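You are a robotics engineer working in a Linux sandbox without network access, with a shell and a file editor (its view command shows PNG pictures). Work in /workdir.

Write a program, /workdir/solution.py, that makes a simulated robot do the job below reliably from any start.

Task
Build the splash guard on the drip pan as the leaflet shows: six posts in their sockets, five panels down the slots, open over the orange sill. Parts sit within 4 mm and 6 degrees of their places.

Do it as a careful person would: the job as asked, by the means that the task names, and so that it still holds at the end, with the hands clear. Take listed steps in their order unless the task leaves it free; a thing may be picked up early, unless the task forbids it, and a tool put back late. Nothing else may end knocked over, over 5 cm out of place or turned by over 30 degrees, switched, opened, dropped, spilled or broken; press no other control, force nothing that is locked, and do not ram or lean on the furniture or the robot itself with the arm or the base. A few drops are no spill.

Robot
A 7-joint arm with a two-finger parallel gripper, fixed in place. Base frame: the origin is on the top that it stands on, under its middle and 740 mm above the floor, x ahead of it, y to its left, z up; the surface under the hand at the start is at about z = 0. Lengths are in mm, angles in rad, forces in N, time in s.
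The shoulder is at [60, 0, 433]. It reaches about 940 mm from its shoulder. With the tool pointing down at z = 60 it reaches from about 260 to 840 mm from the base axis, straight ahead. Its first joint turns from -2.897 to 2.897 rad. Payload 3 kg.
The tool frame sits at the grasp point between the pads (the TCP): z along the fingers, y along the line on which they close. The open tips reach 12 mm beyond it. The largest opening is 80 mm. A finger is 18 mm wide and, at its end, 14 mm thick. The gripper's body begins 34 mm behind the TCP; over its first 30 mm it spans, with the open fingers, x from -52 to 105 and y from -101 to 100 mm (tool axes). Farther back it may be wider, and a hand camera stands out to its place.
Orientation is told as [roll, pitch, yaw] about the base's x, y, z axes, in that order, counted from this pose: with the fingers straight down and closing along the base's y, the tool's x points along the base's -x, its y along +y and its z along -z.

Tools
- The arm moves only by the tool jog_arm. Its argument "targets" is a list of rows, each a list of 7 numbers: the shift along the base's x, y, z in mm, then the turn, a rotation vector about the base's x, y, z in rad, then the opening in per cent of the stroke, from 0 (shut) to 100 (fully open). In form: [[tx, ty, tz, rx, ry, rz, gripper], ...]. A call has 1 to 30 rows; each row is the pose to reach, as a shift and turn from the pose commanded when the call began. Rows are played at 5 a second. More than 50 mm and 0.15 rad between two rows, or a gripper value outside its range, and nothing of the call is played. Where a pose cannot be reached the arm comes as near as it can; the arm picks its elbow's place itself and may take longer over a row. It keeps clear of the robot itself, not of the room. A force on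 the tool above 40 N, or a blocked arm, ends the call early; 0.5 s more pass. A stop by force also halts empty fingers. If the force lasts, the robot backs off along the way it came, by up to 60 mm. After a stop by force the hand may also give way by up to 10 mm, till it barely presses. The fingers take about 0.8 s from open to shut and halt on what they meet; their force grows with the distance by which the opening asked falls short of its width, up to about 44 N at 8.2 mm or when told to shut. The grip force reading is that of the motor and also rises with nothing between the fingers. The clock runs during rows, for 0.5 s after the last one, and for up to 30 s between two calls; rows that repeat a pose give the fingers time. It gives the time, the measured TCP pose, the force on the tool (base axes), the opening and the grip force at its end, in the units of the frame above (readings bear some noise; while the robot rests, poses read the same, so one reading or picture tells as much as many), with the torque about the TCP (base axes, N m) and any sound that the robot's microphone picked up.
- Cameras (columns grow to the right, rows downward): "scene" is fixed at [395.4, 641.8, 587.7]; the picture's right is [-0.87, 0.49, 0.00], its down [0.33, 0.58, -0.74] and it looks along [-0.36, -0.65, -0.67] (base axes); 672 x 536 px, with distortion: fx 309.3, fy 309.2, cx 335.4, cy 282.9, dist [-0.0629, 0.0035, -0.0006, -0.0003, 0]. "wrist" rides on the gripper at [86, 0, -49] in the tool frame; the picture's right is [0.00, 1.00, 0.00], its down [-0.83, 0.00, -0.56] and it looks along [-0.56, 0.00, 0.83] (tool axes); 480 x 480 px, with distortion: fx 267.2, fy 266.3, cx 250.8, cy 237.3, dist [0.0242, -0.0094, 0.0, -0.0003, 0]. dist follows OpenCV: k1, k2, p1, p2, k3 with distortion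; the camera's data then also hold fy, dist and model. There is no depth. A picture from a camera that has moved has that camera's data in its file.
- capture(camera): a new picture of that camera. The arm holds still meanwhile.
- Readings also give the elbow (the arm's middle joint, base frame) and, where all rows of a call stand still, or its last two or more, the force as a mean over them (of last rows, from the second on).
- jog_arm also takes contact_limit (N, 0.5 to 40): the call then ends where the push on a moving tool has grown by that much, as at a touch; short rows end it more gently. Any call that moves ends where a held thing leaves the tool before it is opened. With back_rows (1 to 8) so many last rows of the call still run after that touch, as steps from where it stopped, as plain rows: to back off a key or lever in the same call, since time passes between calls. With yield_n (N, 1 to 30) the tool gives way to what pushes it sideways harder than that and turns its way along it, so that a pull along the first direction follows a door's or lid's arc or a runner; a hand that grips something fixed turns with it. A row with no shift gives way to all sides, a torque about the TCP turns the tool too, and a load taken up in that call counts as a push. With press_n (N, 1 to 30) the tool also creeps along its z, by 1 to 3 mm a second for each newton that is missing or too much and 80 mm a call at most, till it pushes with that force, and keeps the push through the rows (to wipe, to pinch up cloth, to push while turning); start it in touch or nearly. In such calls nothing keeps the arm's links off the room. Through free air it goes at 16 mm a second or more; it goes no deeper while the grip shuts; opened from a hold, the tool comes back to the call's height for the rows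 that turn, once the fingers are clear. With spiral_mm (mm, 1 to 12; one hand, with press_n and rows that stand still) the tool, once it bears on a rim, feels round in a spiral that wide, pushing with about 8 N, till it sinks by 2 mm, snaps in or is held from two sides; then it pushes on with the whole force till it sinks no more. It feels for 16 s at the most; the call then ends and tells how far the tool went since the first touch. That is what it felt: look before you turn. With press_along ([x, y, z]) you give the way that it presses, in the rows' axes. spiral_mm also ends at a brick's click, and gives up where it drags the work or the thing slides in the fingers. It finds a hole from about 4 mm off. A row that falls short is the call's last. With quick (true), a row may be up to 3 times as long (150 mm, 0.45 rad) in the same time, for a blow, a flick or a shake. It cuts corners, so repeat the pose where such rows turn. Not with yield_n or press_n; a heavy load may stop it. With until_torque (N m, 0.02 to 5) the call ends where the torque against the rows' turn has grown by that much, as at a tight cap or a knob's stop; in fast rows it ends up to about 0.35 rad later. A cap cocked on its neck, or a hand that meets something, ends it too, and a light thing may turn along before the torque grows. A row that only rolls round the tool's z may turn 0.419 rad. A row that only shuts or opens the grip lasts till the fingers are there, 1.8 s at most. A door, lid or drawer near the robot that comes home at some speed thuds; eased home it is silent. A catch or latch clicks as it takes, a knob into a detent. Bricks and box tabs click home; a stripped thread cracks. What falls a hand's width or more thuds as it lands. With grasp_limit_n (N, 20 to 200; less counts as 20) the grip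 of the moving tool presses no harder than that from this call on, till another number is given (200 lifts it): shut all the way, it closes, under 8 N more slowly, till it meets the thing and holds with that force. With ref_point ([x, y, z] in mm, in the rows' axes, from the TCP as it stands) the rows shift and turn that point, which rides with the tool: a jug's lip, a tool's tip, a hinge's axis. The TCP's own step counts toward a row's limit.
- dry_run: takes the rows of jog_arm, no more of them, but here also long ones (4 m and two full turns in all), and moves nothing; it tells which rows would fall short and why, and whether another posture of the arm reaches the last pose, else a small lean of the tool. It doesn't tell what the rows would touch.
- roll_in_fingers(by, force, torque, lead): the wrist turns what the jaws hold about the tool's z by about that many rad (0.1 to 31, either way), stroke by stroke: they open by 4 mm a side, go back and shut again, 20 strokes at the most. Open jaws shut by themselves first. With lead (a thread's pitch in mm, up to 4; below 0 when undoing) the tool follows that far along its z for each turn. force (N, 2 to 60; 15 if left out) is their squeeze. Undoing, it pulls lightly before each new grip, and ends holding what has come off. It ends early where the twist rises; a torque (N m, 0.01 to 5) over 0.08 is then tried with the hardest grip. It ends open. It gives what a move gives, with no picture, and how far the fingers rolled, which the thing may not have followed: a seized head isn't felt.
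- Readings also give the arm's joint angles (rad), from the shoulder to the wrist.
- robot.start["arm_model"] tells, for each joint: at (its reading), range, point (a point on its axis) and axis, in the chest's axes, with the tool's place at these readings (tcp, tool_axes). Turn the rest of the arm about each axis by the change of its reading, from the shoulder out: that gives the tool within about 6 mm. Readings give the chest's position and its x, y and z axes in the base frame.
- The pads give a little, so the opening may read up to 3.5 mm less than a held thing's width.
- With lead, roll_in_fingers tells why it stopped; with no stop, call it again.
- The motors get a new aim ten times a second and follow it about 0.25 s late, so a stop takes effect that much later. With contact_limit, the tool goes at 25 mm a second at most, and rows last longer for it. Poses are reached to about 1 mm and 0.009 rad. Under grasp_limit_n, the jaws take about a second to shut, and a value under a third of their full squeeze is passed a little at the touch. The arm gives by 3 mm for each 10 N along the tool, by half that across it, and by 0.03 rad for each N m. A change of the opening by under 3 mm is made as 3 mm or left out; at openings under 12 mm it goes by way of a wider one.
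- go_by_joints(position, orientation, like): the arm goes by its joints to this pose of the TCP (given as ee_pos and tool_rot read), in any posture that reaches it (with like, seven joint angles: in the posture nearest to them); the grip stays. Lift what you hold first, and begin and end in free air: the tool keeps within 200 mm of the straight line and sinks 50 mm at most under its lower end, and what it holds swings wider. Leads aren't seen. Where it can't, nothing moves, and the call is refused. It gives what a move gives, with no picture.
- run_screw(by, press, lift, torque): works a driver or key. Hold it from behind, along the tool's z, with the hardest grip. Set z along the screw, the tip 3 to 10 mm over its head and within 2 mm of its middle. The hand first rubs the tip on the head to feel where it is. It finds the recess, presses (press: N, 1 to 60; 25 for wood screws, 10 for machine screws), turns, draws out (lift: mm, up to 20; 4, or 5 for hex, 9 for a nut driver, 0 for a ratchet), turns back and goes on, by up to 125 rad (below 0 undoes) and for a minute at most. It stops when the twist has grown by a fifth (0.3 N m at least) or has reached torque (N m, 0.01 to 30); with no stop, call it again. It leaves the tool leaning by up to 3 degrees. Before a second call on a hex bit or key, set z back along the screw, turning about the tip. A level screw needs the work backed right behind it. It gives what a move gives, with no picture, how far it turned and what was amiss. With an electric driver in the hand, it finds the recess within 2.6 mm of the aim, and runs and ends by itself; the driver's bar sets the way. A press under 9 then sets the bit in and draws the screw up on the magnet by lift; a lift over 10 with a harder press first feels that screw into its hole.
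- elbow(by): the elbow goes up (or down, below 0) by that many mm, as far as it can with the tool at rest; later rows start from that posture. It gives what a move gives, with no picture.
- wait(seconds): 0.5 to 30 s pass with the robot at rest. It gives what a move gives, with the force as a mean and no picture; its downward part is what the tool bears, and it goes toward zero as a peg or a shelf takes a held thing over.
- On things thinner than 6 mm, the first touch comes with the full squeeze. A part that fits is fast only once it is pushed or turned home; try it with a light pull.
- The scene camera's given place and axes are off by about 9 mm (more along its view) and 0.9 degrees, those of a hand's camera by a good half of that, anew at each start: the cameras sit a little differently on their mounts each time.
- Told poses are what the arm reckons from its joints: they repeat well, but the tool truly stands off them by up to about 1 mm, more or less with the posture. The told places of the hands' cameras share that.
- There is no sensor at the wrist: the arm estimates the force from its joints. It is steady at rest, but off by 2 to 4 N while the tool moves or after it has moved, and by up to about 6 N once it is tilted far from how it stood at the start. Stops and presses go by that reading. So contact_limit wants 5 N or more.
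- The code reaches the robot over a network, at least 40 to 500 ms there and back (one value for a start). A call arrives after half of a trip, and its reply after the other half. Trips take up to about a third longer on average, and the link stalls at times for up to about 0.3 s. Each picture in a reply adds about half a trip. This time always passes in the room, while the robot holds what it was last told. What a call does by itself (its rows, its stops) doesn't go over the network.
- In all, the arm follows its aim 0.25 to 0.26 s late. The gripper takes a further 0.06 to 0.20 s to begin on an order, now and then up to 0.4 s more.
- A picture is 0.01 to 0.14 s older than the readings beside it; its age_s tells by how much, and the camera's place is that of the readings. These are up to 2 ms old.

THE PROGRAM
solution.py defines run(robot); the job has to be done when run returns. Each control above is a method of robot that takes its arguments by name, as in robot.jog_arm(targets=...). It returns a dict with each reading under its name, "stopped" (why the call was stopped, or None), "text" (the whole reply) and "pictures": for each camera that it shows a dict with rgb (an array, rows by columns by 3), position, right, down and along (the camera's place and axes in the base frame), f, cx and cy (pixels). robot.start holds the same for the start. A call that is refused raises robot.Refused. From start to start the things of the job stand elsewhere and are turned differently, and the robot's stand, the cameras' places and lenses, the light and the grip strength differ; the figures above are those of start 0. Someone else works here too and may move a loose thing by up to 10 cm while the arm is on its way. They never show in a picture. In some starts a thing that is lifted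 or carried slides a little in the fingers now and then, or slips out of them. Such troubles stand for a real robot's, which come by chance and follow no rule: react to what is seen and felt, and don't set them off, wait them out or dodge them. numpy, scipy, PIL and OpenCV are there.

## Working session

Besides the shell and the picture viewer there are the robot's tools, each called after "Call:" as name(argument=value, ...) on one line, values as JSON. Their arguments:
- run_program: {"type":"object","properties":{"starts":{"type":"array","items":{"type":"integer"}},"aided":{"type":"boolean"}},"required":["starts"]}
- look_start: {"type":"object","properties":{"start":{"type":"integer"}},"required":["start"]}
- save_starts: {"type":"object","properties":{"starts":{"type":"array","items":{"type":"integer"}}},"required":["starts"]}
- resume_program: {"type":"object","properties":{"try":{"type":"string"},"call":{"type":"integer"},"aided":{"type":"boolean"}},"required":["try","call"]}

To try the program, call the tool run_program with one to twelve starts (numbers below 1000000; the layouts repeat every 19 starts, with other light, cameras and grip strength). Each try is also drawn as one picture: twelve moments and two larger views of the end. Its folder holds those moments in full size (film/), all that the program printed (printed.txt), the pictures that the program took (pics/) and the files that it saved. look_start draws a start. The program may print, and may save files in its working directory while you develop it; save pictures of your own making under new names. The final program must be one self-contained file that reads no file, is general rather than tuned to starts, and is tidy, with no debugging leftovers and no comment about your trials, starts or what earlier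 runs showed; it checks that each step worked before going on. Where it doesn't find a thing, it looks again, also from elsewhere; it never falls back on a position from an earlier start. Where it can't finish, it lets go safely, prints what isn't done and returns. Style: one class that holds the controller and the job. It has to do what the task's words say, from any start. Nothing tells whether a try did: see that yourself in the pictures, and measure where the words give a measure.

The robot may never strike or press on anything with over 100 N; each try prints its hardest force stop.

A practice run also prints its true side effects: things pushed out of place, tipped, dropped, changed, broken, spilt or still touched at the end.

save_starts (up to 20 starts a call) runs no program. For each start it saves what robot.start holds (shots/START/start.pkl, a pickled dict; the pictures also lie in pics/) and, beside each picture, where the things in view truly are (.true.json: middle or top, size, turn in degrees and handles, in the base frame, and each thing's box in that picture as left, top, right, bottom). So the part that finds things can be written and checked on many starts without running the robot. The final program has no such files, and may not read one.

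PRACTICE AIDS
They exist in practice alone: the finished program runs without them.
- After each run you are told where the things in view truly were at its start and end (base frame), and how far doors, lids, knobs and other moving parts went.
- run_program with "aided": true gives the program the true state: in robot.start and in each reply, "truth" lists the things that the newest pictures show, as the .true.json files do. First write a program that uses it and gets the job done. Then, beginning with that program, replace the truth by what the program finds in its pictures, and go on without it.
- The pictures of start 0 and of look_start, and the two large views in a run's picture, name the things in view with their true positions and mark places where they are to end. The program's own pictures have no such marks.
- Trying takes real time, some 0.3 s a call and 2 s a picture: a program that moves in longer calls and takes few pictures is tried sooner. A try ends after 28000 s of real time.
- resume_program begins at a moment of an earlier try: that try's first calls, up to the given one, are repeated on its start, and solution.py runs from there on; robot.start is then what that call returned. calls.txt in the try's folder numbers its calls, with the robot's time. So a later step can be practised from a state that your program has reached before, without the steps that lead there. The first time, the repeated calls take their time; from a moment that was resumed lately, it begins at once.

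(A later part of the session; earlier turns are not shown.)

View /workdir/pics/m_scene_0.png

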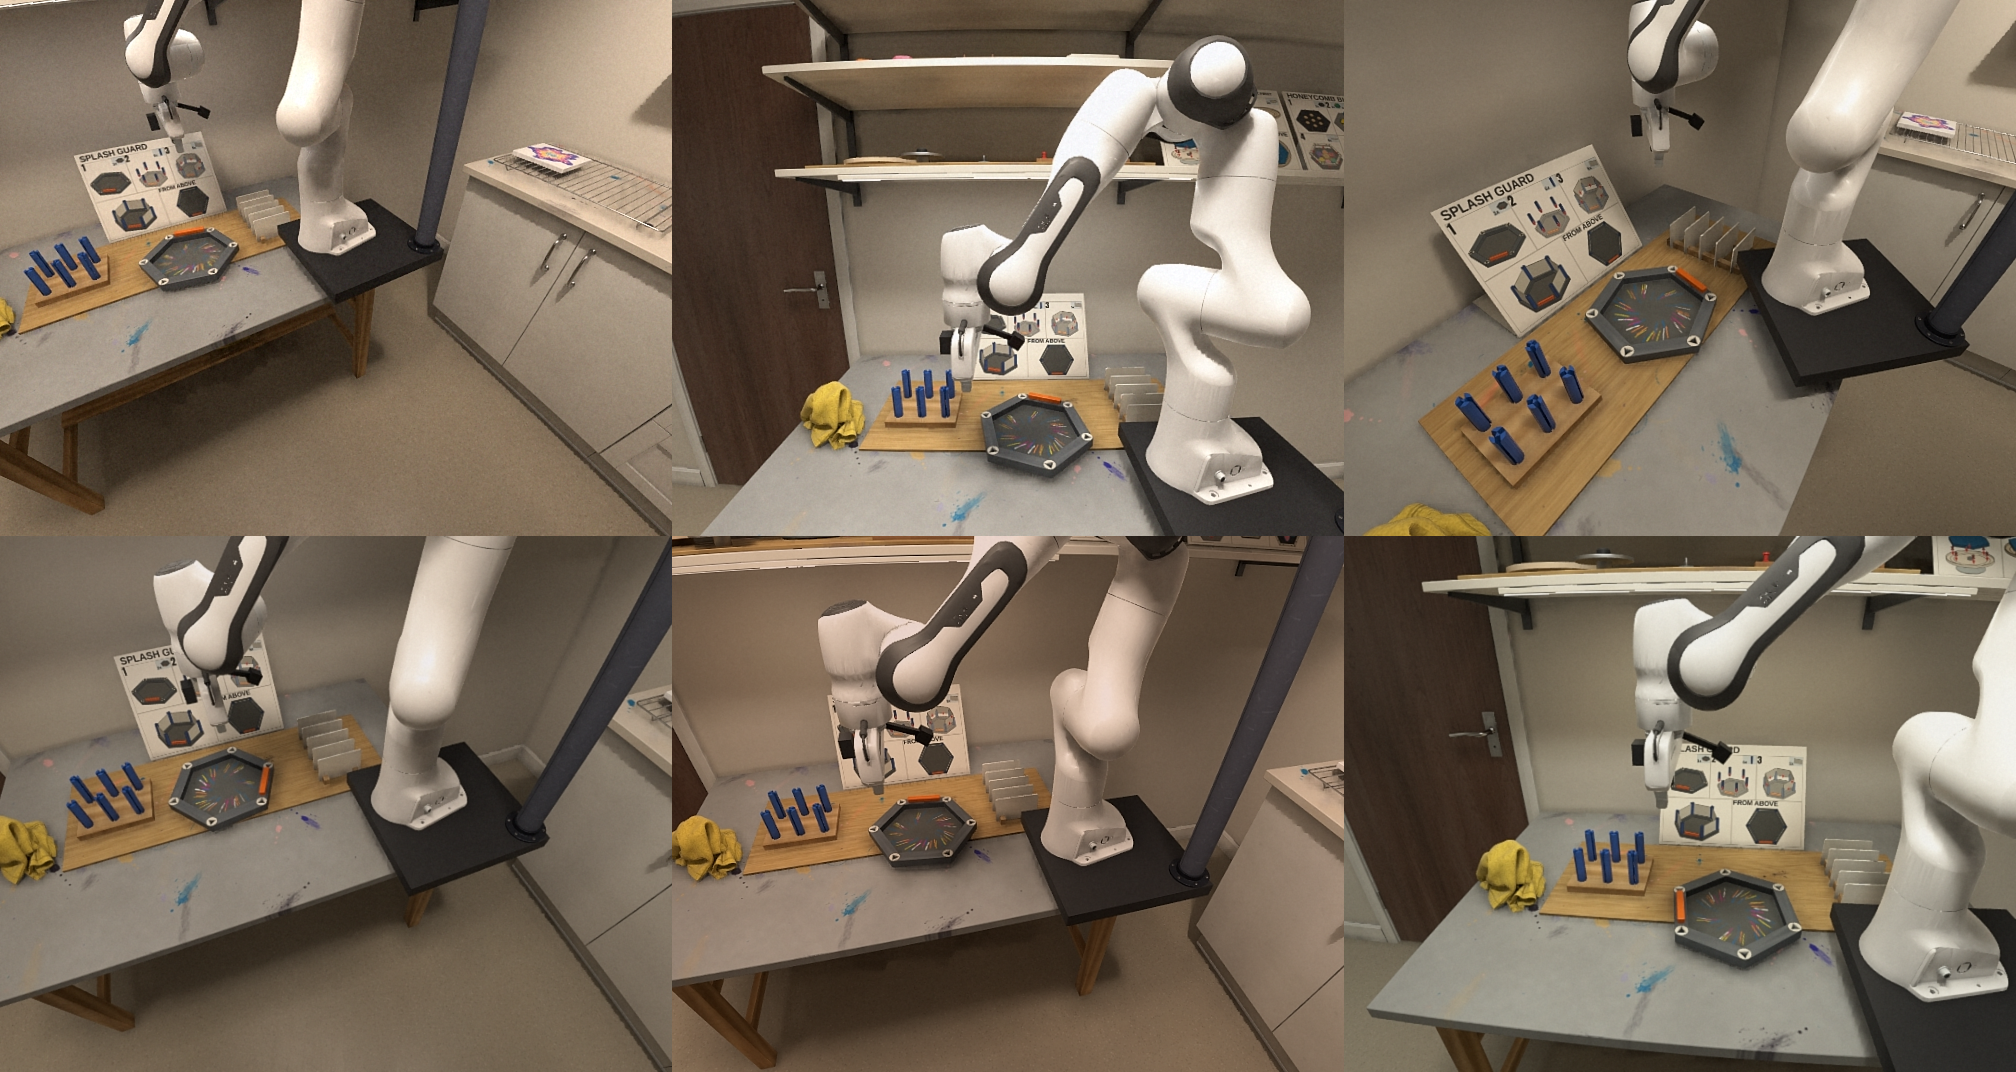

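View /workdir/pics/m_wrist_0.png

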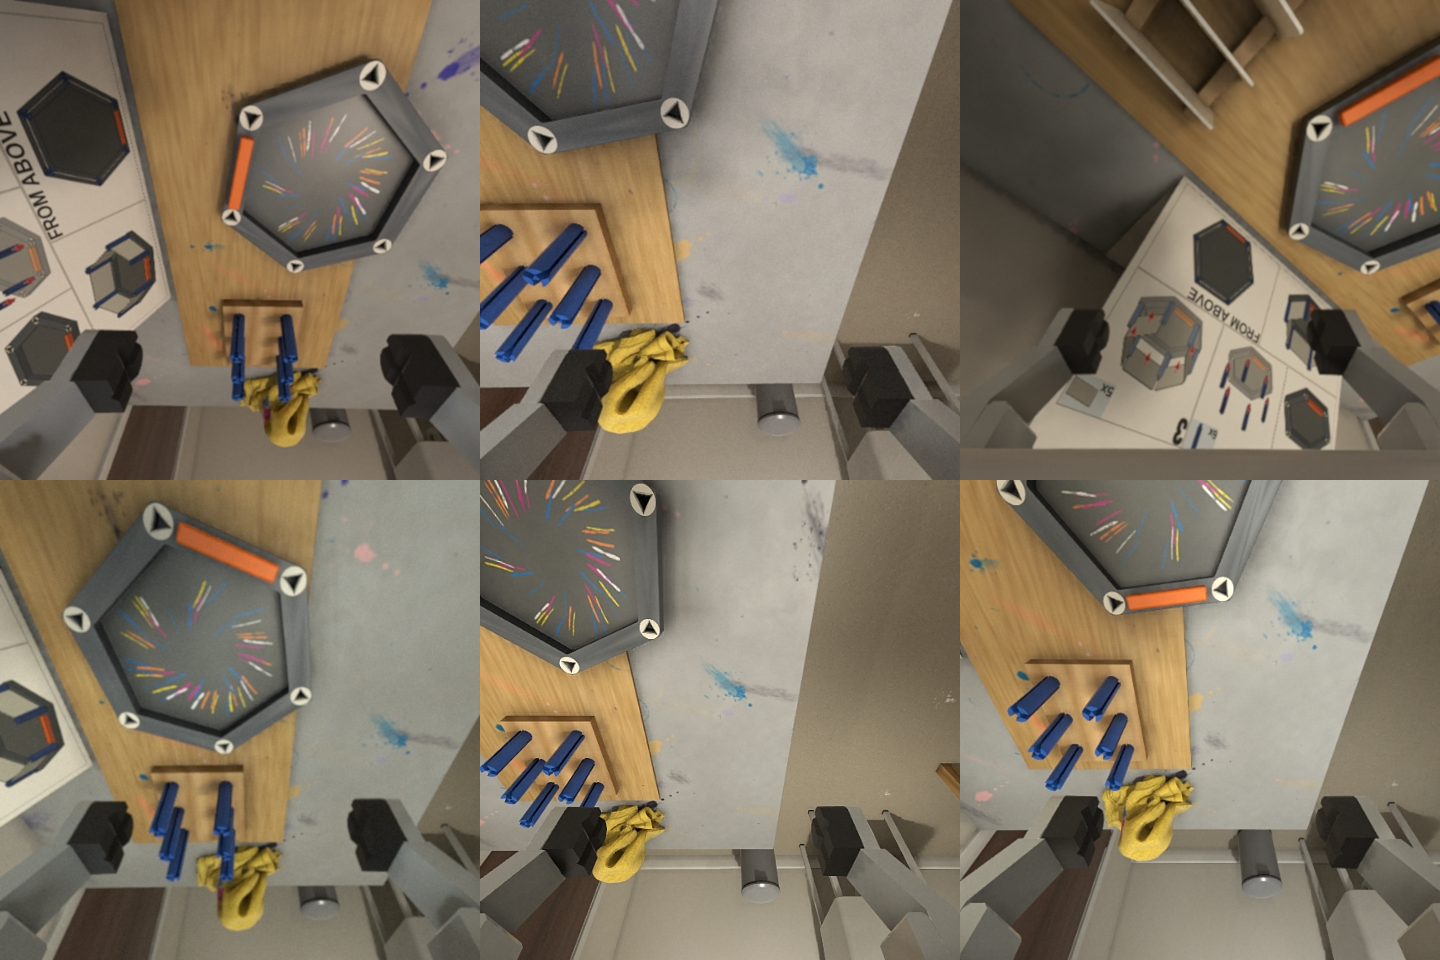

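View /workdir/pics/m_wrist_6.png

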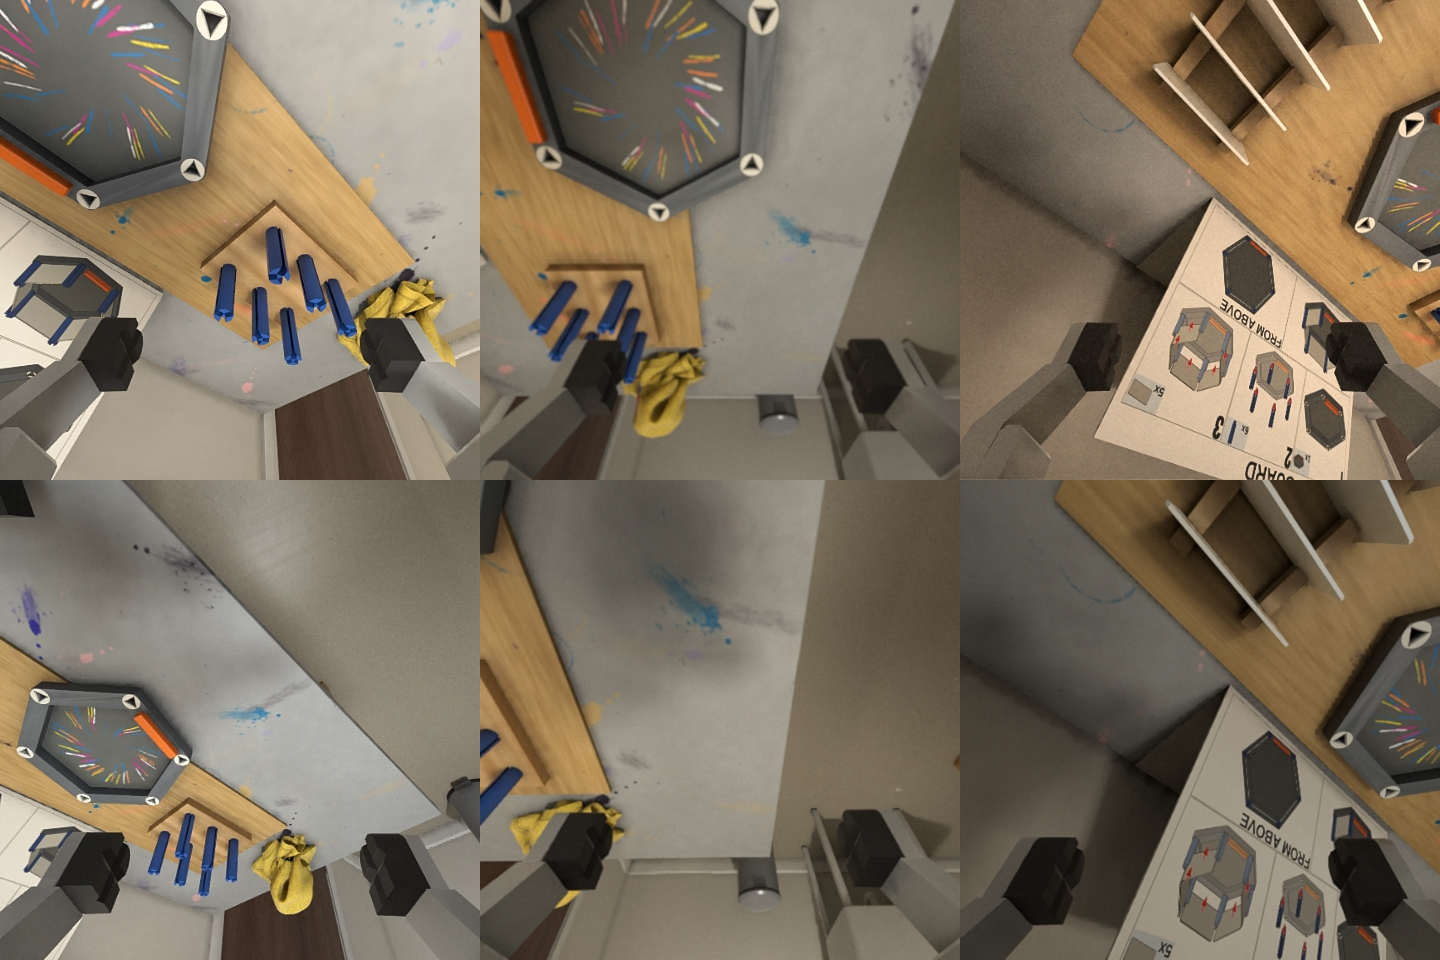

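View /workdir/pics/m_scene_6.png

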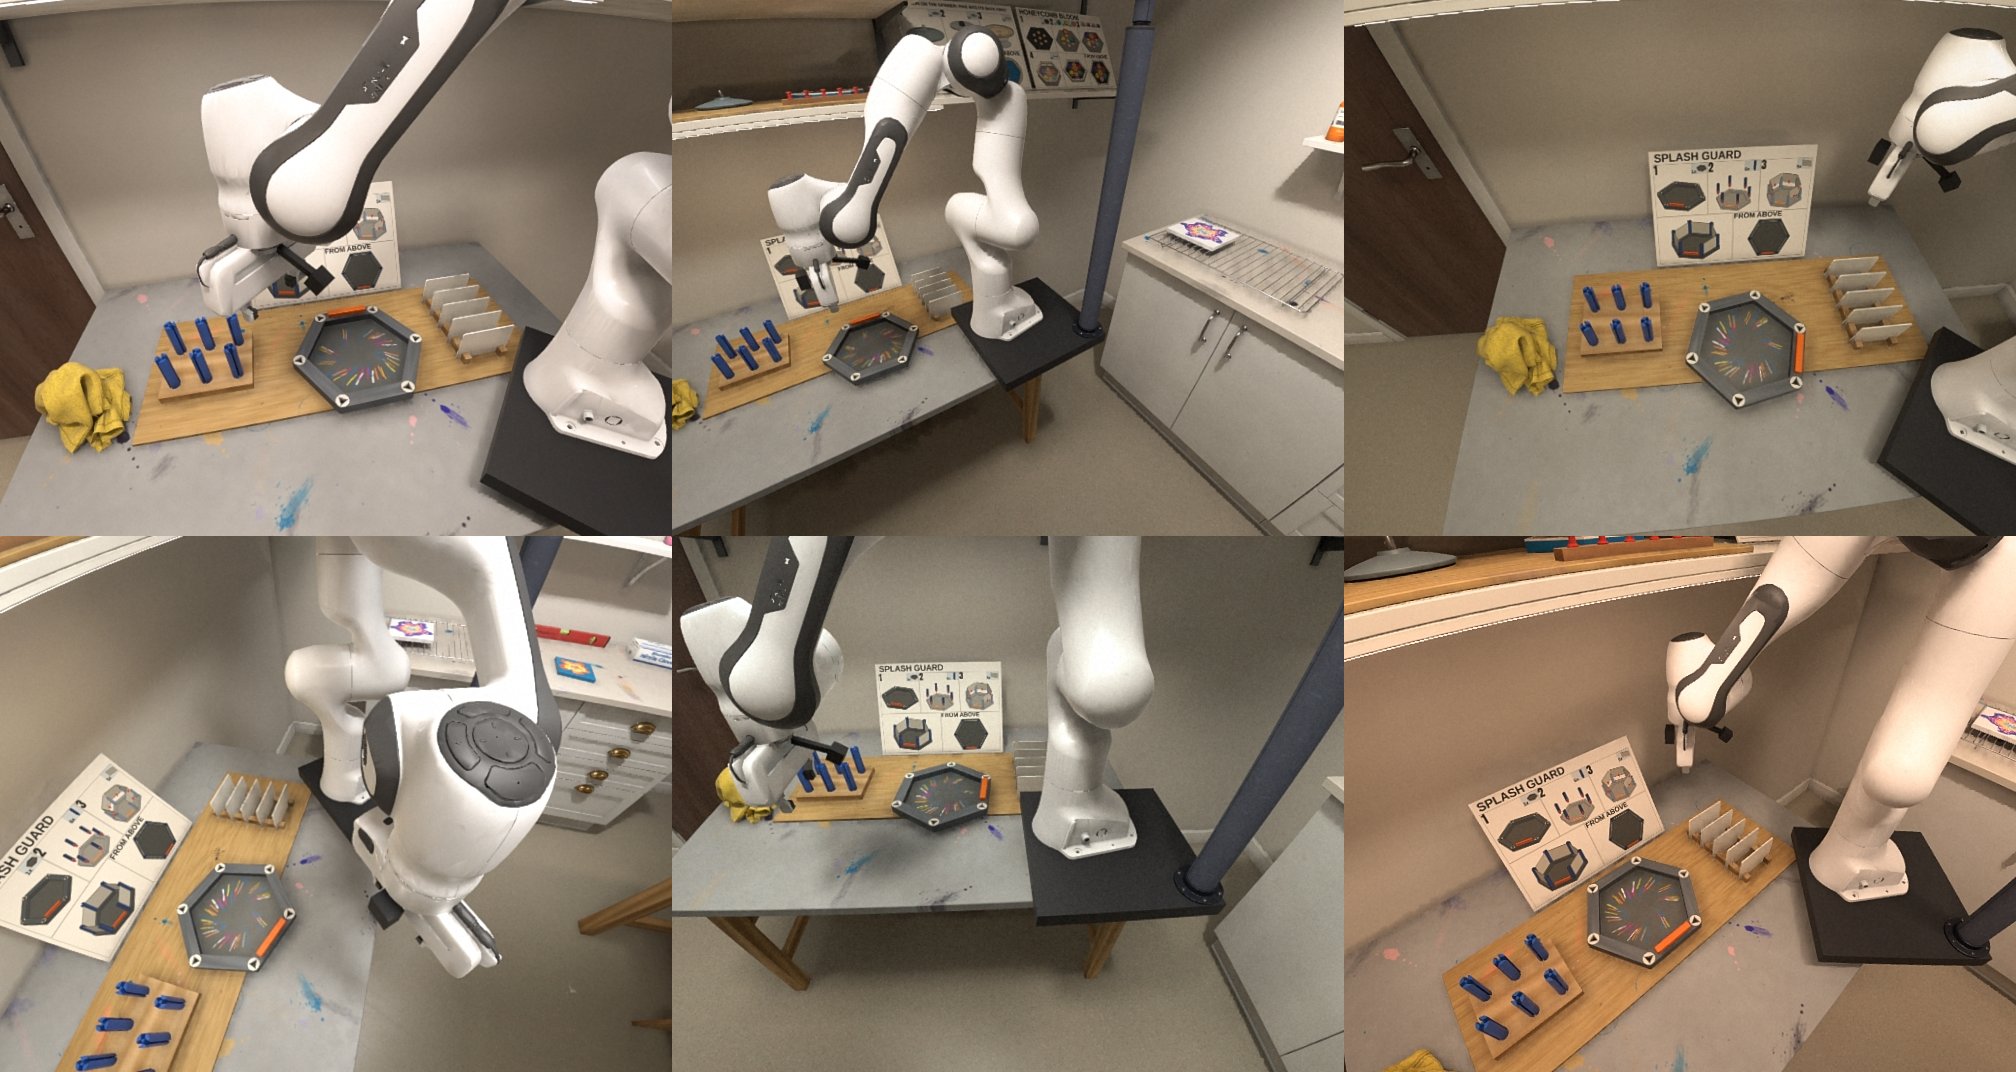

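```bash
mkdir -p /workdir/dev; cd /workdir; cat > dev/base.py <<'EOF'
import numpy as np, cv2, pickle, math
from scipy.spatial.transform import Rotation as Rot
R0=np.diag([-1.,1.,-1.])
def Rz(a): return Rot.from_euler('z',a).as_matrix()
def Ry(a): return Rot.from_euler('y',a).as_matrix()
def Rx(a): return Rot.from_euler('x',a).as_matrix()
def pose_of(r): return np.array(r['ee_pos'],float), Rot.from_euler('xyz',r['tool_rot']).as_matrix()@R0
class Arm:
    def __init__(s,robot):
        s.robot=robot; s.last=robot.start; s.p,s.R=pose_of(s.last); s.g=s.last['gripper_width']/0.8; s.log=[]
    def call(s,name,**kw):
        r=getattr(s.robot,name)(**kw)
        if 'ee_pos' in r: s.last=r
        return r
    def move(s,p=None,R=None,g=None,step=45,rstep=0.14,hold=1,**kw):
        p=s.p if p is None else np.array(p,float); R=s.R if R is None else R
        if g is not None: s.g=g/0.8
        rv=Rot.from_matrix(R@s.R.T).as_rotvec(); d=p-s.p
        n=max(1,int(math.ceil(max(np.linalg.norm(d)/step,np.linalg.norm(rv)/rstep))))
        fr=[(i+1)/n for i in range(n)]+[1]*hold; f0=0
        while fr:
            c,fr=fr[:30],fr[30:]
            r=s.call('jog_arm',targets=[[*map(float,d*(f-f0)),*map(float,rv*(f-f0)),float(s.g)] for f in c],**kw); f0=c[-1]
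            if r['stopped']: break
        if r['stopped']: s.p,s.R=pose_of(r)
        else: s.p,s.R=p,R
        pp,RR=pose_of(r)
        print('move',np.round(p,1),'err',np.round(pp-p,1),np.round(Rot.from_matrix(RR@R.T).as_rotvec(),3),'F',r['wrist_force'],'w',r['gripper_width'],r['grip_force'],r['stopped'],'t',r['time'],list(r.get('pictures',{})))
        return r
    def shot(s,tag,cam='wrist'):
        r=s.call('capture',camera=cam)
        s.log.append((tag,{k:v for k,v in r.items()}))
        pickle.dump(s.log,open('log.pkl','wb'))
        return r
    def look(s,target,dist,yaw,tilt):
        # camera axis tilted by `tilt` from straight down, towards heading yaw
        R=Rz(yaw)@Ry(np.radians(34)-tilt)@R0
        along=R@np.array([-.56,0,.83]); along/=np.linalg.norm(along)
        c=np.array(target,float)-along*dist
        return s.move(c-R@np.array([86,0,-49.]),R)
EOF
cat > dev/e1.py <<'EOF'
def run(robot):
    a=Arm(robot); D=np.radians
    print(robot.start.keys())
    T=robot.start['truth']; print(T)
    r=a.move(a.p+[0,0,30]); print(r['text']); print(r.keys())
    # leaflet
    a.move([480,50,330],Rz(D(-45))@R0)
    a.look([718,-106,133],330,D(-45),D(50)); r=a.shot('leaf'); print(r['text']); print(r.keys())
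    a.look([718+60,-106+60,170],220,D(-45),D(50)); a.shot('leaf')
    a.look([718-60,-106-60,170],220,D(-45),D(50)); a.shot('leaf')
    a.move([480,50,330],Rz(D(-45))@R0)
    a.move([529,83,200],Rz(0)@R0); a.shot('pan')
    s=np.array([529,83,0])+Rz(D(-135))@np.array([135,0,40])
    a.move(s+[0,0,40]); a.shot('sock')
    a.look(s,130,0,0); a.shot('sock')
    a.move([529,83,250],R0)
    b=np.array([529,83,0.]); Rb=Rz(D(-135))
    p=b+Rb@np.array([-240,-50,111])
    a.move(p+[0,0,100],Rz(D(30))@R0); a.shot('posts')
    a.move(p+[0,0,25]); a.shot('post')
    a.look(p,130,D(30),0); a.shot('post')
    a.move(p+[0,0,150],Rz(D(30))@R0)
    p=b+Rb@np.array([300,-4,88])
    a.move([450,0,260],Rz(D(-45))@R0)
    a.move(p+[0,0,120],Rz(D(-135))@R0); a.shot('panel')
    a.move(p+[0,0,30]); a.shot('panel')
    a.move(p+[0,0,100],Rz(D(-45))@R0); a.shot('panel')
    a.shot('scene','scene')
EOF
cat dev/base.py dev/e1.py > solution.py
```

```text
(no output)
```

Call:
run_program(starts=[11], aided=true)

```text
start 11: the program ran to its end; ended at 39 s after 31 calls; force stops 1, the hardest at 40 N; side effects: none; picture: runs/002_start11/film.png
truly, at the start (base frame, mm): hexagonal drip pan middle [529.0, 83.0, 27.0], turned -135.0 degrees; slotted corner post middle [755.0, 380.0, 60.0], turned -135.0 degrees; slotted corner post middle [709.0, 334.0, 60.0], turned -110.0 degrees; slotted corner post middle [663.0, 288.0, 60.0], turned -85.0 degrees; slotted corner post middle [819.0, 317.0, 60.0], turned -60.0 degrees; slotted corner post middle [773.0, 271.0, 60.0], turned -35.0 degrees; slotted corner post middle [727.0, 225.0, 60.0], turned -10.0 degrees; guard panel middle [246.0, -58.0, 48.0], turned -135.0 degrees; guard panel middle [280.0, -92.0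, 48.0], turned -135.0 degrees; guard panel middle [314.0, -126.0, 48.0], turned -135.0 degrees; guard panel middle [348.0, -160.0, 48.0], turned -135.0 degrees; guard panel middle [382.0, -194.0, 48.0], turned -135.0 degrees; splash guard leaflet middle [718.0, -106.0, 133.0], turned -135.0 degrees; splash guard kit board middle [529.0, 83.0, 14.0], turned -135.0 degrees
truly, at the end (base frame, mm): hexagonal drip pan middle [529.0, 83.0, 27.0], turned -135.0 degrees; slotted corner post middle [755.0, 380.0, 60.0], turned -135.0 degrees; slotted corner post middle [709.0, 334.0, 60.0], turned -110.0 degrees; slotted corner post middle [663.0, 288.0, 60.0], turned -85.0 degrees; slotted corner post middle [819.0, 317.0, 60.0], turned -60.0 degrees; slotted corner post middle [773.0, 271.0, 60.0], turned -35.0 degrees; slotted corner post middle [727.0, 225.0, 60.0], turned -10.0 degrees; guard panel middle [246.0, -58.0, 48.0], turned -135.0 degrees; guard panel middle [280.0, -92.0, 48.0], turned -135.0 degrees; guard panel middle [314.0, -126.0, 48.0], turned -135.0 degrees; guard panel middle [348.0, -160.0, 48.0], turned -135.0 degrees; guard panel middle [382.0, -194.0, 48.0], turned -135.0 degrees; splash guard kit board middle [529.0, 83.0, 14.0], turned -135.0 degrees; splash guard leaflet middle [718.0, -106.0, 133.0], turned -135.0 degrees
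 'ft_torque', 'gripper_width', 'grip_force', 'joint angles', 'elbow', "joints allow a turn about the tool's z of", 'chest position', 'chest axes', 'truth', 'pictures'])
move [480.  50. 330.] err [-0.6  0.3  0.3] [-0.002 -0.002 -0.002] F [0.9, 0.1, 0.0] w 79.9 0.1 None t 3.5 []
move [607.2   4.8 321.7] err [ 0.3  0.3 -0.5] [-0.001  0.001 -0.002] F [2.1, -0.4, -0.3] w 79.9 0.1 None t 5.2 []
taken
dict_keys(['stopped', 'text', 'taken', 'truth', 'pictures'])
move [726.8   5.2 288. ] err [-77.9  11.5  21.8] [-0.003  0.004 -0.003] F [1.1, -1.3, 0.5] w 79.9 0.0 stopped in row 3: the arm was blocked; the commanded pose is now the measured one t 7.4 []
move [ 606.8 -114.8  288. ] err [25.1 79.4 13.3] [-0.003  0.004 -0.003] F [1.9, -0.6, -0.5] w 79.9 0.0 stopped in row 3: the force on the tool passed its limit at 40 N (the readings are from after the stop); the commanded pose is now the measured one t 8.8 []
move [480.  50. 330.] err [ 0.3  0.9 -0.1] [ 0.004 -0.001  0.003] F [2.3, -1.1, 0.1] w 79.9 0.0 None t 10.7 []
move [529.  83. 200.] err [-0.4  1.  -0.8] [-0.002 -0.002  0.002] F [2.4, -1.1, 0.3] w 79.9 0.1 None t 12.7 []
move [433.5 -12.5  80. ] err [-0.1  0.1 -0.2] [ 0.002 -0.002  0.   ] F [1.0, -1.0, 0.3] w 79.9 0.2 None t 14.8 []
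move [477.4 -12.5  81.3] err [-43.5   1.5  -1.2] [ 0.001 -0.586  0.002] F [0.8, -0.8, 0.9] w 79.9 0.0 stopped in row 2: the arm was blocked (forearm on something outside); the commanded pose is now the measured one t 15.9 []
move [529.  83. 250.] err [-0.4  0.1 -0.1] [-0.003  0.007  0.002] F [0.7, 0.3, 0.5] w 79.9 0.0 None t 17.9 []
move [663.4 288.1 211. ] err [-0.8  0.2 -0.8] [-0.004  0.003  0.001] F [1.4, -0.7, 0.5] w 79.9 0.1 None t 20.0 []
move [663.4 288.1 136. ] err [-0.7  0.  -0.6] [-0.002  0.003  0.001] F [0.1, -1.7, 0.0] w 79.9 0.0 None t 21.4 []
move [701.4 310.  152.3] err [-9.6 -4.9 -4. ] [ 0.062 -0.107 -0.004] F [0.7, -1.7, 0.6] w 79.9 0.1 None t 23.4 []
move [663.4 288.1 261. ] err [-9.  -5.2 -3.9] [ 0.063 -0.105  0.001] F [1.2, -0.8, -0.5] w 79.9 0.2 None t 25.8 []
move [450.   0. 260.] err [-9.4 -5.4 -4.1] [-0.089 -0.083 -0.002] F [2.8, -0.5, 0.2] w 79.9 0.2 None t 28.6 []
move [ 314.  -126.3  208. ] err [-9.3 -5.5 -4.2] [-0.085  0.083 -0.004] F [2.0, -0.9, 0.0] w 79.9 0.2 None t 34.1 []
move [ 314.  -126.3  118. ] err [-9.2 -5.9 -3.8] [-0.088  0.088  0.   ] F [2.0, 0.2, 0.3] w 79.9 0.2 None t 35.5 []
move [ 314.  -126.3  188. ] err [-9.7 -5.2 -3.5] [-0.088 -0.085  0.003] F [2.1, 1.3, 0.3] w 79.9 0.1 None t 39.0 []
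```

```bash
cd /workdir/runs/002_start11; ls . pics film | head -70; cat calls.txt | cut -c1-200 | head -40; grep -A16 -m1 '^move' printed.txt | cut -c1-400
```

```text
.:
calls.txt
film
film.png
log.pkl
pics
printed.txt
solution.py

film:
00_0s.png
01_5s.png
02_11s.png
03_11s.png
04_16s.png
05_21s.png
06_29s.png
07_34s.png
08_39s.png
09_39s.png
10_39s.png
11_39s.png

pics:
000_scene.json
000_scene.png
000_wrist.json
000_wrist.png
005_wrist.json
005_wrist.png
007_wrist.json
007_wrist.png
009_wrist.json
009_wrist.png
013_wrist.json
013_wrist.png
015_wrist.json
015_wrist.png
018_wrist.json
018_wrist.png
021_wrist.json
021_wrist.png
024_wrist.json
024_wrist.png
026_wrist.json
026_wrist.png
032_wrist.json
032_wrist.png
034_wrist.json
034_wrist.png
036_wrist.json
036_wrist.png
038_scene.json
038_scene.png
1 1.5 s jog_arm
2 3.5 s jog_arm
3 5.2 s jog_arm
4 5.3 s capture
5 7.4 s jog_arm
6 7.5 s capture
7 8.8 s jog_arm
8 9.0 s capture
9 10.7 s jog_arm
10 12.7 s jog_arm
11 12.9 s capture
12 14.8 s jog_arm
13 14.9 s capture
14 15.9 s jog_arm
15 16.0 s capture
16 17.9 s jog_arm
17 20.0 s jog_arm
18 20.1 s capture
19 21.4 s jog_arm
20 21.5 s capture
21 23.4 s jog_arm
22 23.6 s capture
23 25.8 s jog_arm
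24 28.6 s jog_arm
25 34.1 s jog_arm
26 34.2 s capture
27 35.5 s jog_arm
28 35.7 s capture
29 39.0 s jog_arm
30 39.1 s capture
31 39.3 s capture
move [ 437.3 -210.9  287. ] err [0.1 0.3 0.6] [-0.001 -0.     0.   ] F [1.6, -0.7, 0.3] w 79.9 0.0 None t 1.5 []
time: 1.5
ee_pos: [437.4, -210.6, 287.6]
tool_rot: [-0.003, 0.0, 0.005]
wrist_force: [1.6, -0.7, 0.3]
ft_torque: [0.26, 0.18, 0.06]
gripper_width: 79.9
grip_force: 0.0
joint angles: [-0.503, -0.099, -0.007, 2.609, -0.005, 0.63, -0.51]
elbow: [104.0, -24.9, 755.9]
joints allow a turn about the tool's z of: [2.618, -3.142]
chest position: [-0.1, -0.0, 433.1]
chest axes: [[1.0, 0.0, 0.0], [0.0, 1.0, 0.0], [0.0, 0.0, 1.0]]
dict_keys(['stopped', 'text', 'time', 'ee_pos', 'tool_rot', 'wrist_force', 'ft_torque', 'gripper_width', 'grip_force', 'joint angles', 'elbow', "joints allow a turn about the tool's z of", 'chest position', 'chest axes', 'truth', 'pictures'])
move [480.  50. 330.] err [-0.6  0.3  0.3] [-0.002 -0.002 -0.002] F [0.9, 0.1, 0.0] w 79.9 0.1 None t 3.5 []
move [607.2   4.8 321.7] err [ 0.3  0.3 -0.5] [-0.001  0.001 -0.002] F [2.1, -0.4, -0.3] w 79.9 0.1 None t 5.2 []
taken
```

View /workdir/runs/002_start11/film.png

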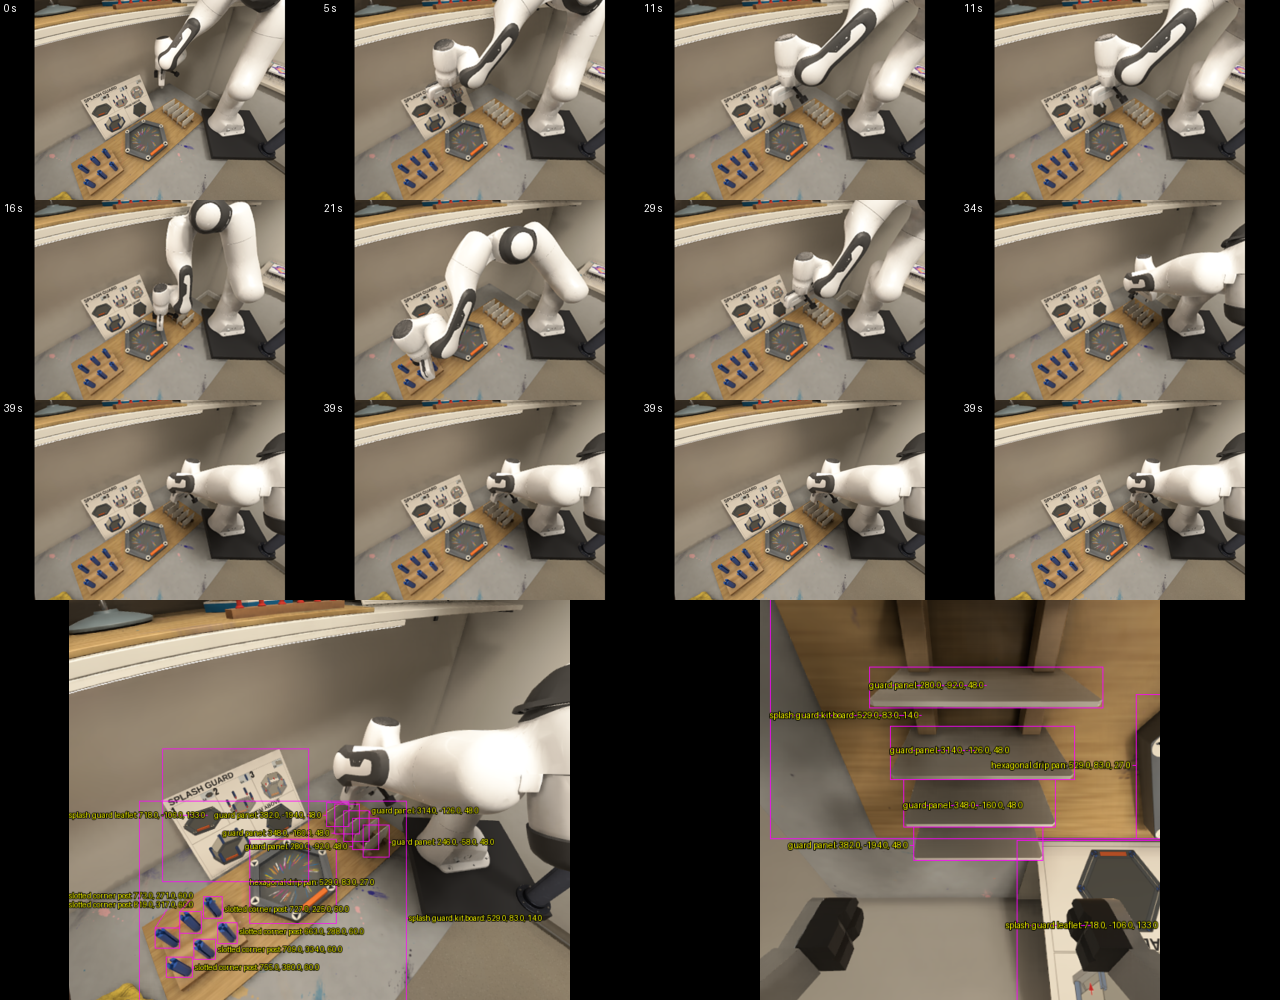

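```bash
cd /workdir; cat > dev/mont.py <<'EOF'
import sys,numpy as np,cv2
def mont(ims,cols,out,scale=1):
    ims=[cv2.resize(i,None,fx=scale,fy=scale,interpolation=cv2.INTER_CUBIC if scale>1 else cv2.INTER_AREA) for i in ims]
    h=max(i.shape[0] for i in ims); w=max(i.shape[1] for i in ims)
    rows=(len(ims)+cols-1)//cols
    M=np.zeros((rows*h,cols*w,3),np.uint8)
    for k,i in enumerate(ims): M[k//cols*h:k//cols*h+i.shape[0],k%cols*w:k%cols*w+i.shape[1]]=i
    cv2.imwrite(out,M)
if __name__=='__main__':
    mont([cv2.imread(f) for f in sys.argv[4:]],int(sys.argv[2]),sys.argv[1],float(sys.argv[3]))
EOF
P=runs/002_start11/pics; python3 dev/mont.py pics/a.png 3 1 $P/{005,013,015,021,024,026}_wrist.png; python3 -c "
import pickle
for t,r in pickle.load(open('runs/002_start11/log.pkl','rb')): print(t,r['pictures'][list(r['pictures'])[0]]['position'])"
```

```text
leaf [540.   73.9 344.1]
leaf [581.4  85.4 332.7]
leaf [564.7  33.5 324.8]
pan [442.5  84.4 247.6]
sock [346.9 -11.8 128.3]
sock [348.  -10.4 129.1]
posts [587.7 245.5 259. ]
post [587.9 245.1 184.4]
post [643.7 278.5 230.7]
panel [369.7 -68.  241.8]
panel [370.3 -67.6 151.7]
panel [239.8 -66.5 222.2]
scene [400.6 491.  747.3]
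```

View /workdir/pics/a.png

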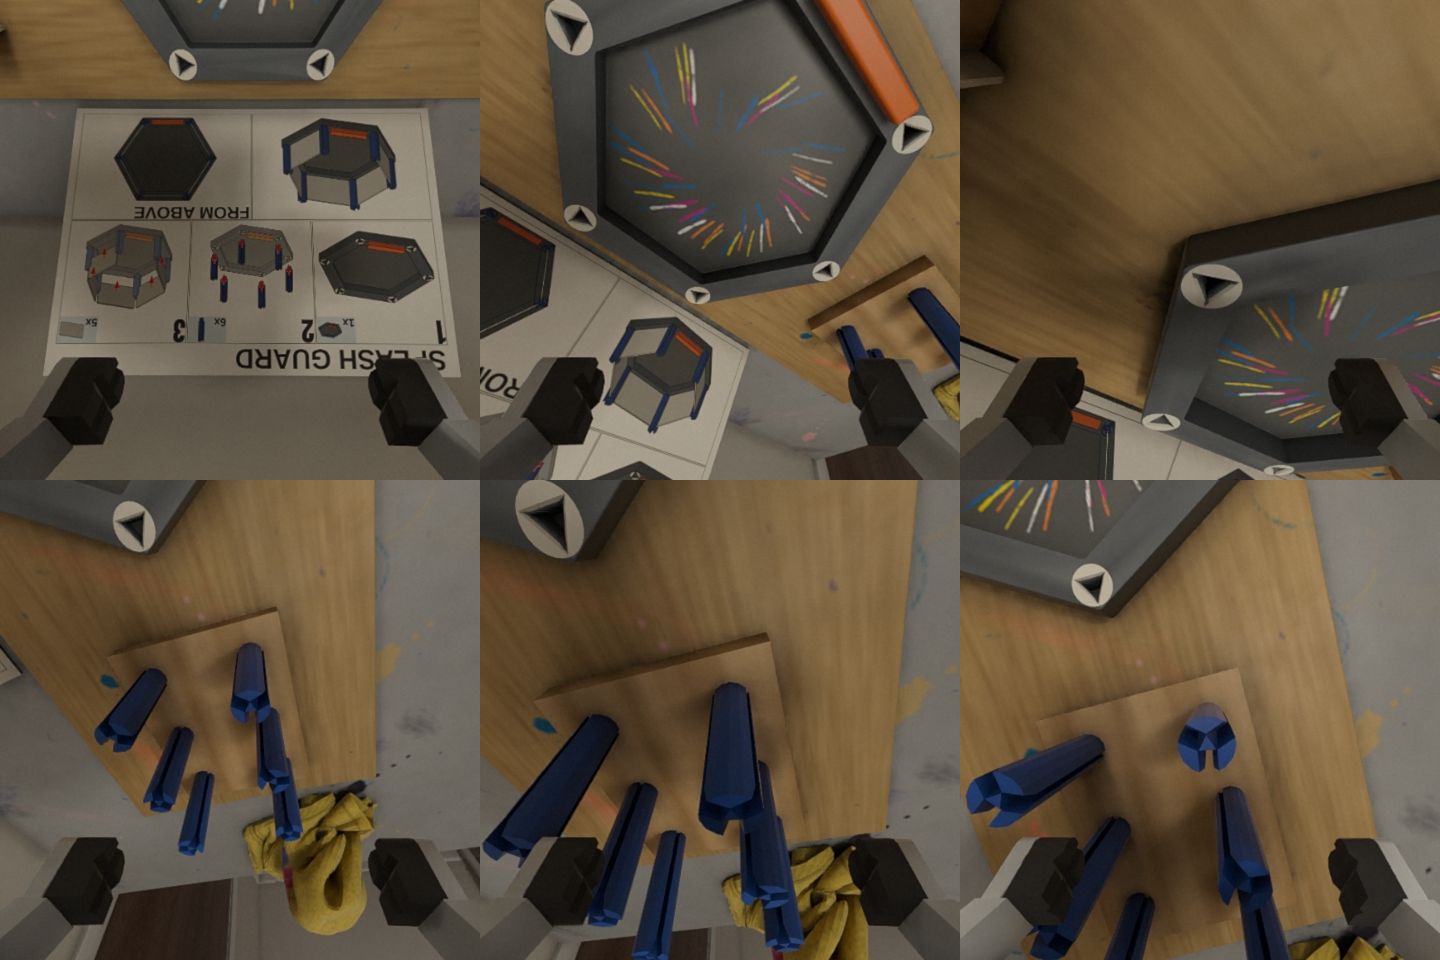

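```bash
cd /workdir; python3 - <<'EOF'
import cv2,sys,numpy as np
sys.path.insert(0,'dev'); from mont import mont
P='runs/002_start11/pics/'
def crop(n,x,y,h,s,g=1.6):
    i=cv2.imread(P+f'{n:03d}_wrist.png')[max(y-h,0):y+h,max(x-h,0):x+h].astype(float)*g
    return cv2.resize(np.clip(i,0,255).astype(np.uint8),(s,s),interpolation=cv2.INTER_CUBIC)
mont([crop(26,248,260,45,400,2.2),crop(24,250,320,50,400,2.2),crop(26,50,300,50,400,2.2),crop(15,252,286,40,400),crop(24,70,45,45,400),cv2.rotate(crop(5,250,230,130,400),cv2.ROTATE_180)],3,'pics/a.png')
EOF
```

```text
(no output)
```

View /workdir/pics/a.png

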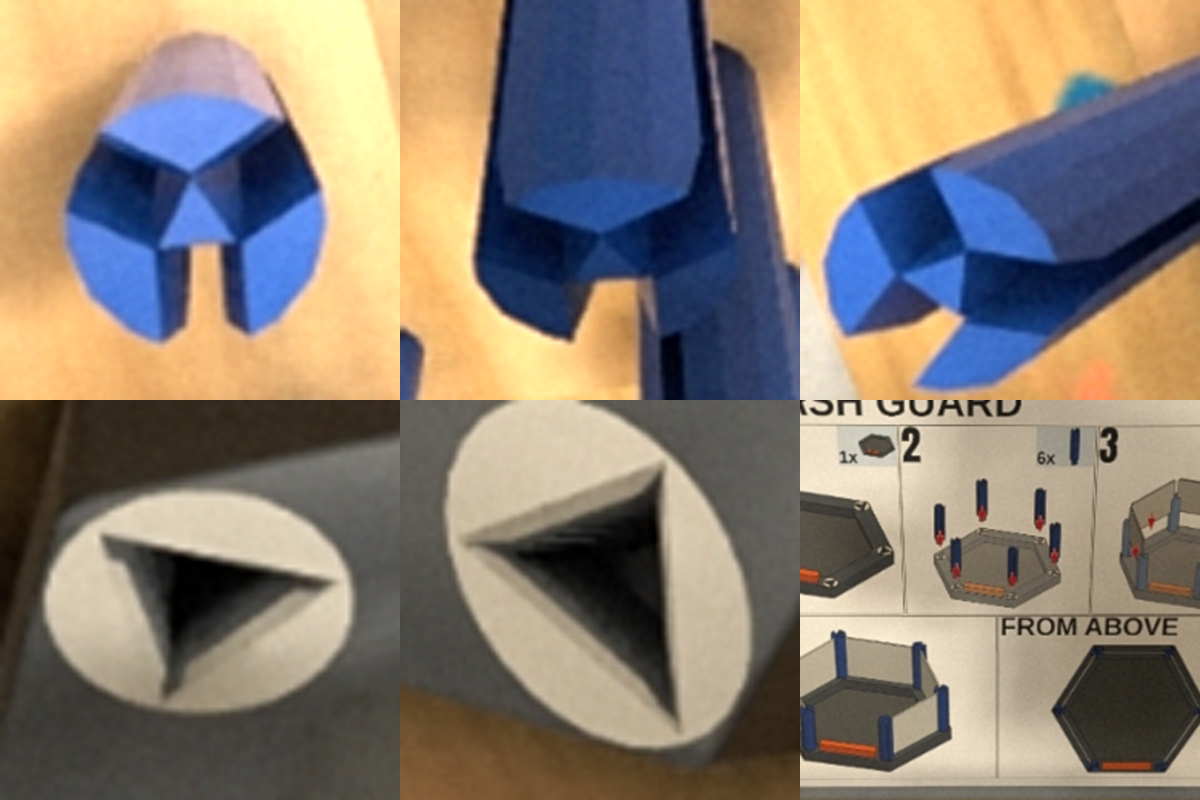

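```bash
cd /workdir; sed -n '/== 18/,$p' truth.txt; cat > dev/ov.py <<'EOF'
import pickle,json,numpy as np,cv2,sys
sys.path.insert(0,'dev'); from mont import mont
from base import Rz
def proj(pic,P):
    P=np.atleast_2d(P)-pic['position']; x=P@pic['right']; y=P@pic['down']; z=P@pic['along']
    x/=z;y/=z;r2=x*x+y*y;k=pic['dist'];d=1+k[0]*r2+k[1]*r2*r2
    return np.c_[pic['cx']+pic['f']*x*d,pic['cy']+pic['fy']*y*d]
B={1:(333,-315,180),7:(433,-315,180),11:(529,83,-135),6:(494,48,-135)}
ims=[]
ye,zs,yw=[float(v) for v in sys.argv[1:4]]; x0,x1,yh,zp=[float(v) for v in sys.argv[4:8]]
for s,(bx,by,yaw) in B.items():
    pic=pickle.load(open(f'shots/{s}/start.pkl','rb'))['pictures']['scene']; im=pic['rgb'][:,:,::-1].copy()
    def line(a,b,c,board=True):
        P=np.linspace(a,b,30)
        if board: P=P@Rz(np.radians(yaw)).T+[bx,by,0]
        cv2.polylines(im,[np.int32(proj(pic,P)*16)],False,c,1,cv2.LINE_AA,4)
    line([-700,ye,zs],[700,ye,zs],(0,0,255)); line([-700,yw,0],[700,yw,0],(0,255,0))
    for a,b in [((x0,-yh),(x1,-yh)),((x1,-yh),(x1,yh)),((x1,yh),(x0,yh))]: line([*a,zp],[*b,zp],(255,0,0),False)
    ims.append(im)
mont(ims,2,'pics/a.png')
EOF
python3 dev/ov.py 100 600 400 -200 180 160 100
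```

```text
== 18 [388.0, -328.1, 270.7] [0.002, 0.002, 0.0] [-0.759, 0.024, -0.026, 2.513, 0.002, 0.606, -0.785] [397.6 490.  588.7] [-0.0, -0.2, 433.0]
   nal drip pan [451.0, -285.0, 27.0] [302.0, 264.0, 38.0] 110.0 0
    corner post [788.0, -262.0, 60.0] [24.0, 24.0, 102.0] -180.0 0
    corner post [723.0, -262.0, 60.0] [24.0, 24.0, 102.0] -155.0 0
    corner post [658.0, -262.0, 60.0] [24.0, 24.0, 102.0] -130.0 0
    corner post [788.0, -352.0, 60.0] [24.0, 24.0, 102.0] -105.0 0
    corner post [723.0, -352.0, 60.0] [24.0, 24.0, 102.0] -80.0 0
    corner post [658.0, -352.0, 60.0] [24.0, 24.0, 102.0] -55.0 0
   guard panel [118.0, -214.0, 48.0] [125.0, 3.0, 80.0] -180.0 0
   guard panel [118.0, -262.0, 48.0] [125.0, 3.0, 80.0] -180.0 0
   guard panel [118.0, -310.0, 48.0] [125.0, 3.0, 80.0] -180.0 0
   guard panel [118.0, -358.0, 48.0] [125.0, 3.0, 80.0] -180.0 0
   guard panel [118.0, -406.0, 48.0] [125.0, 3.0, 80.0] -180.0 0
   rd kit board [418.0, -313.0, 14.0] [880.0, 320.0, 28.0] -180.0 0
   uard leaflet [433.0, -583.0, 133.0] [420.0, 193.0, 265.0] 180.0 0
```

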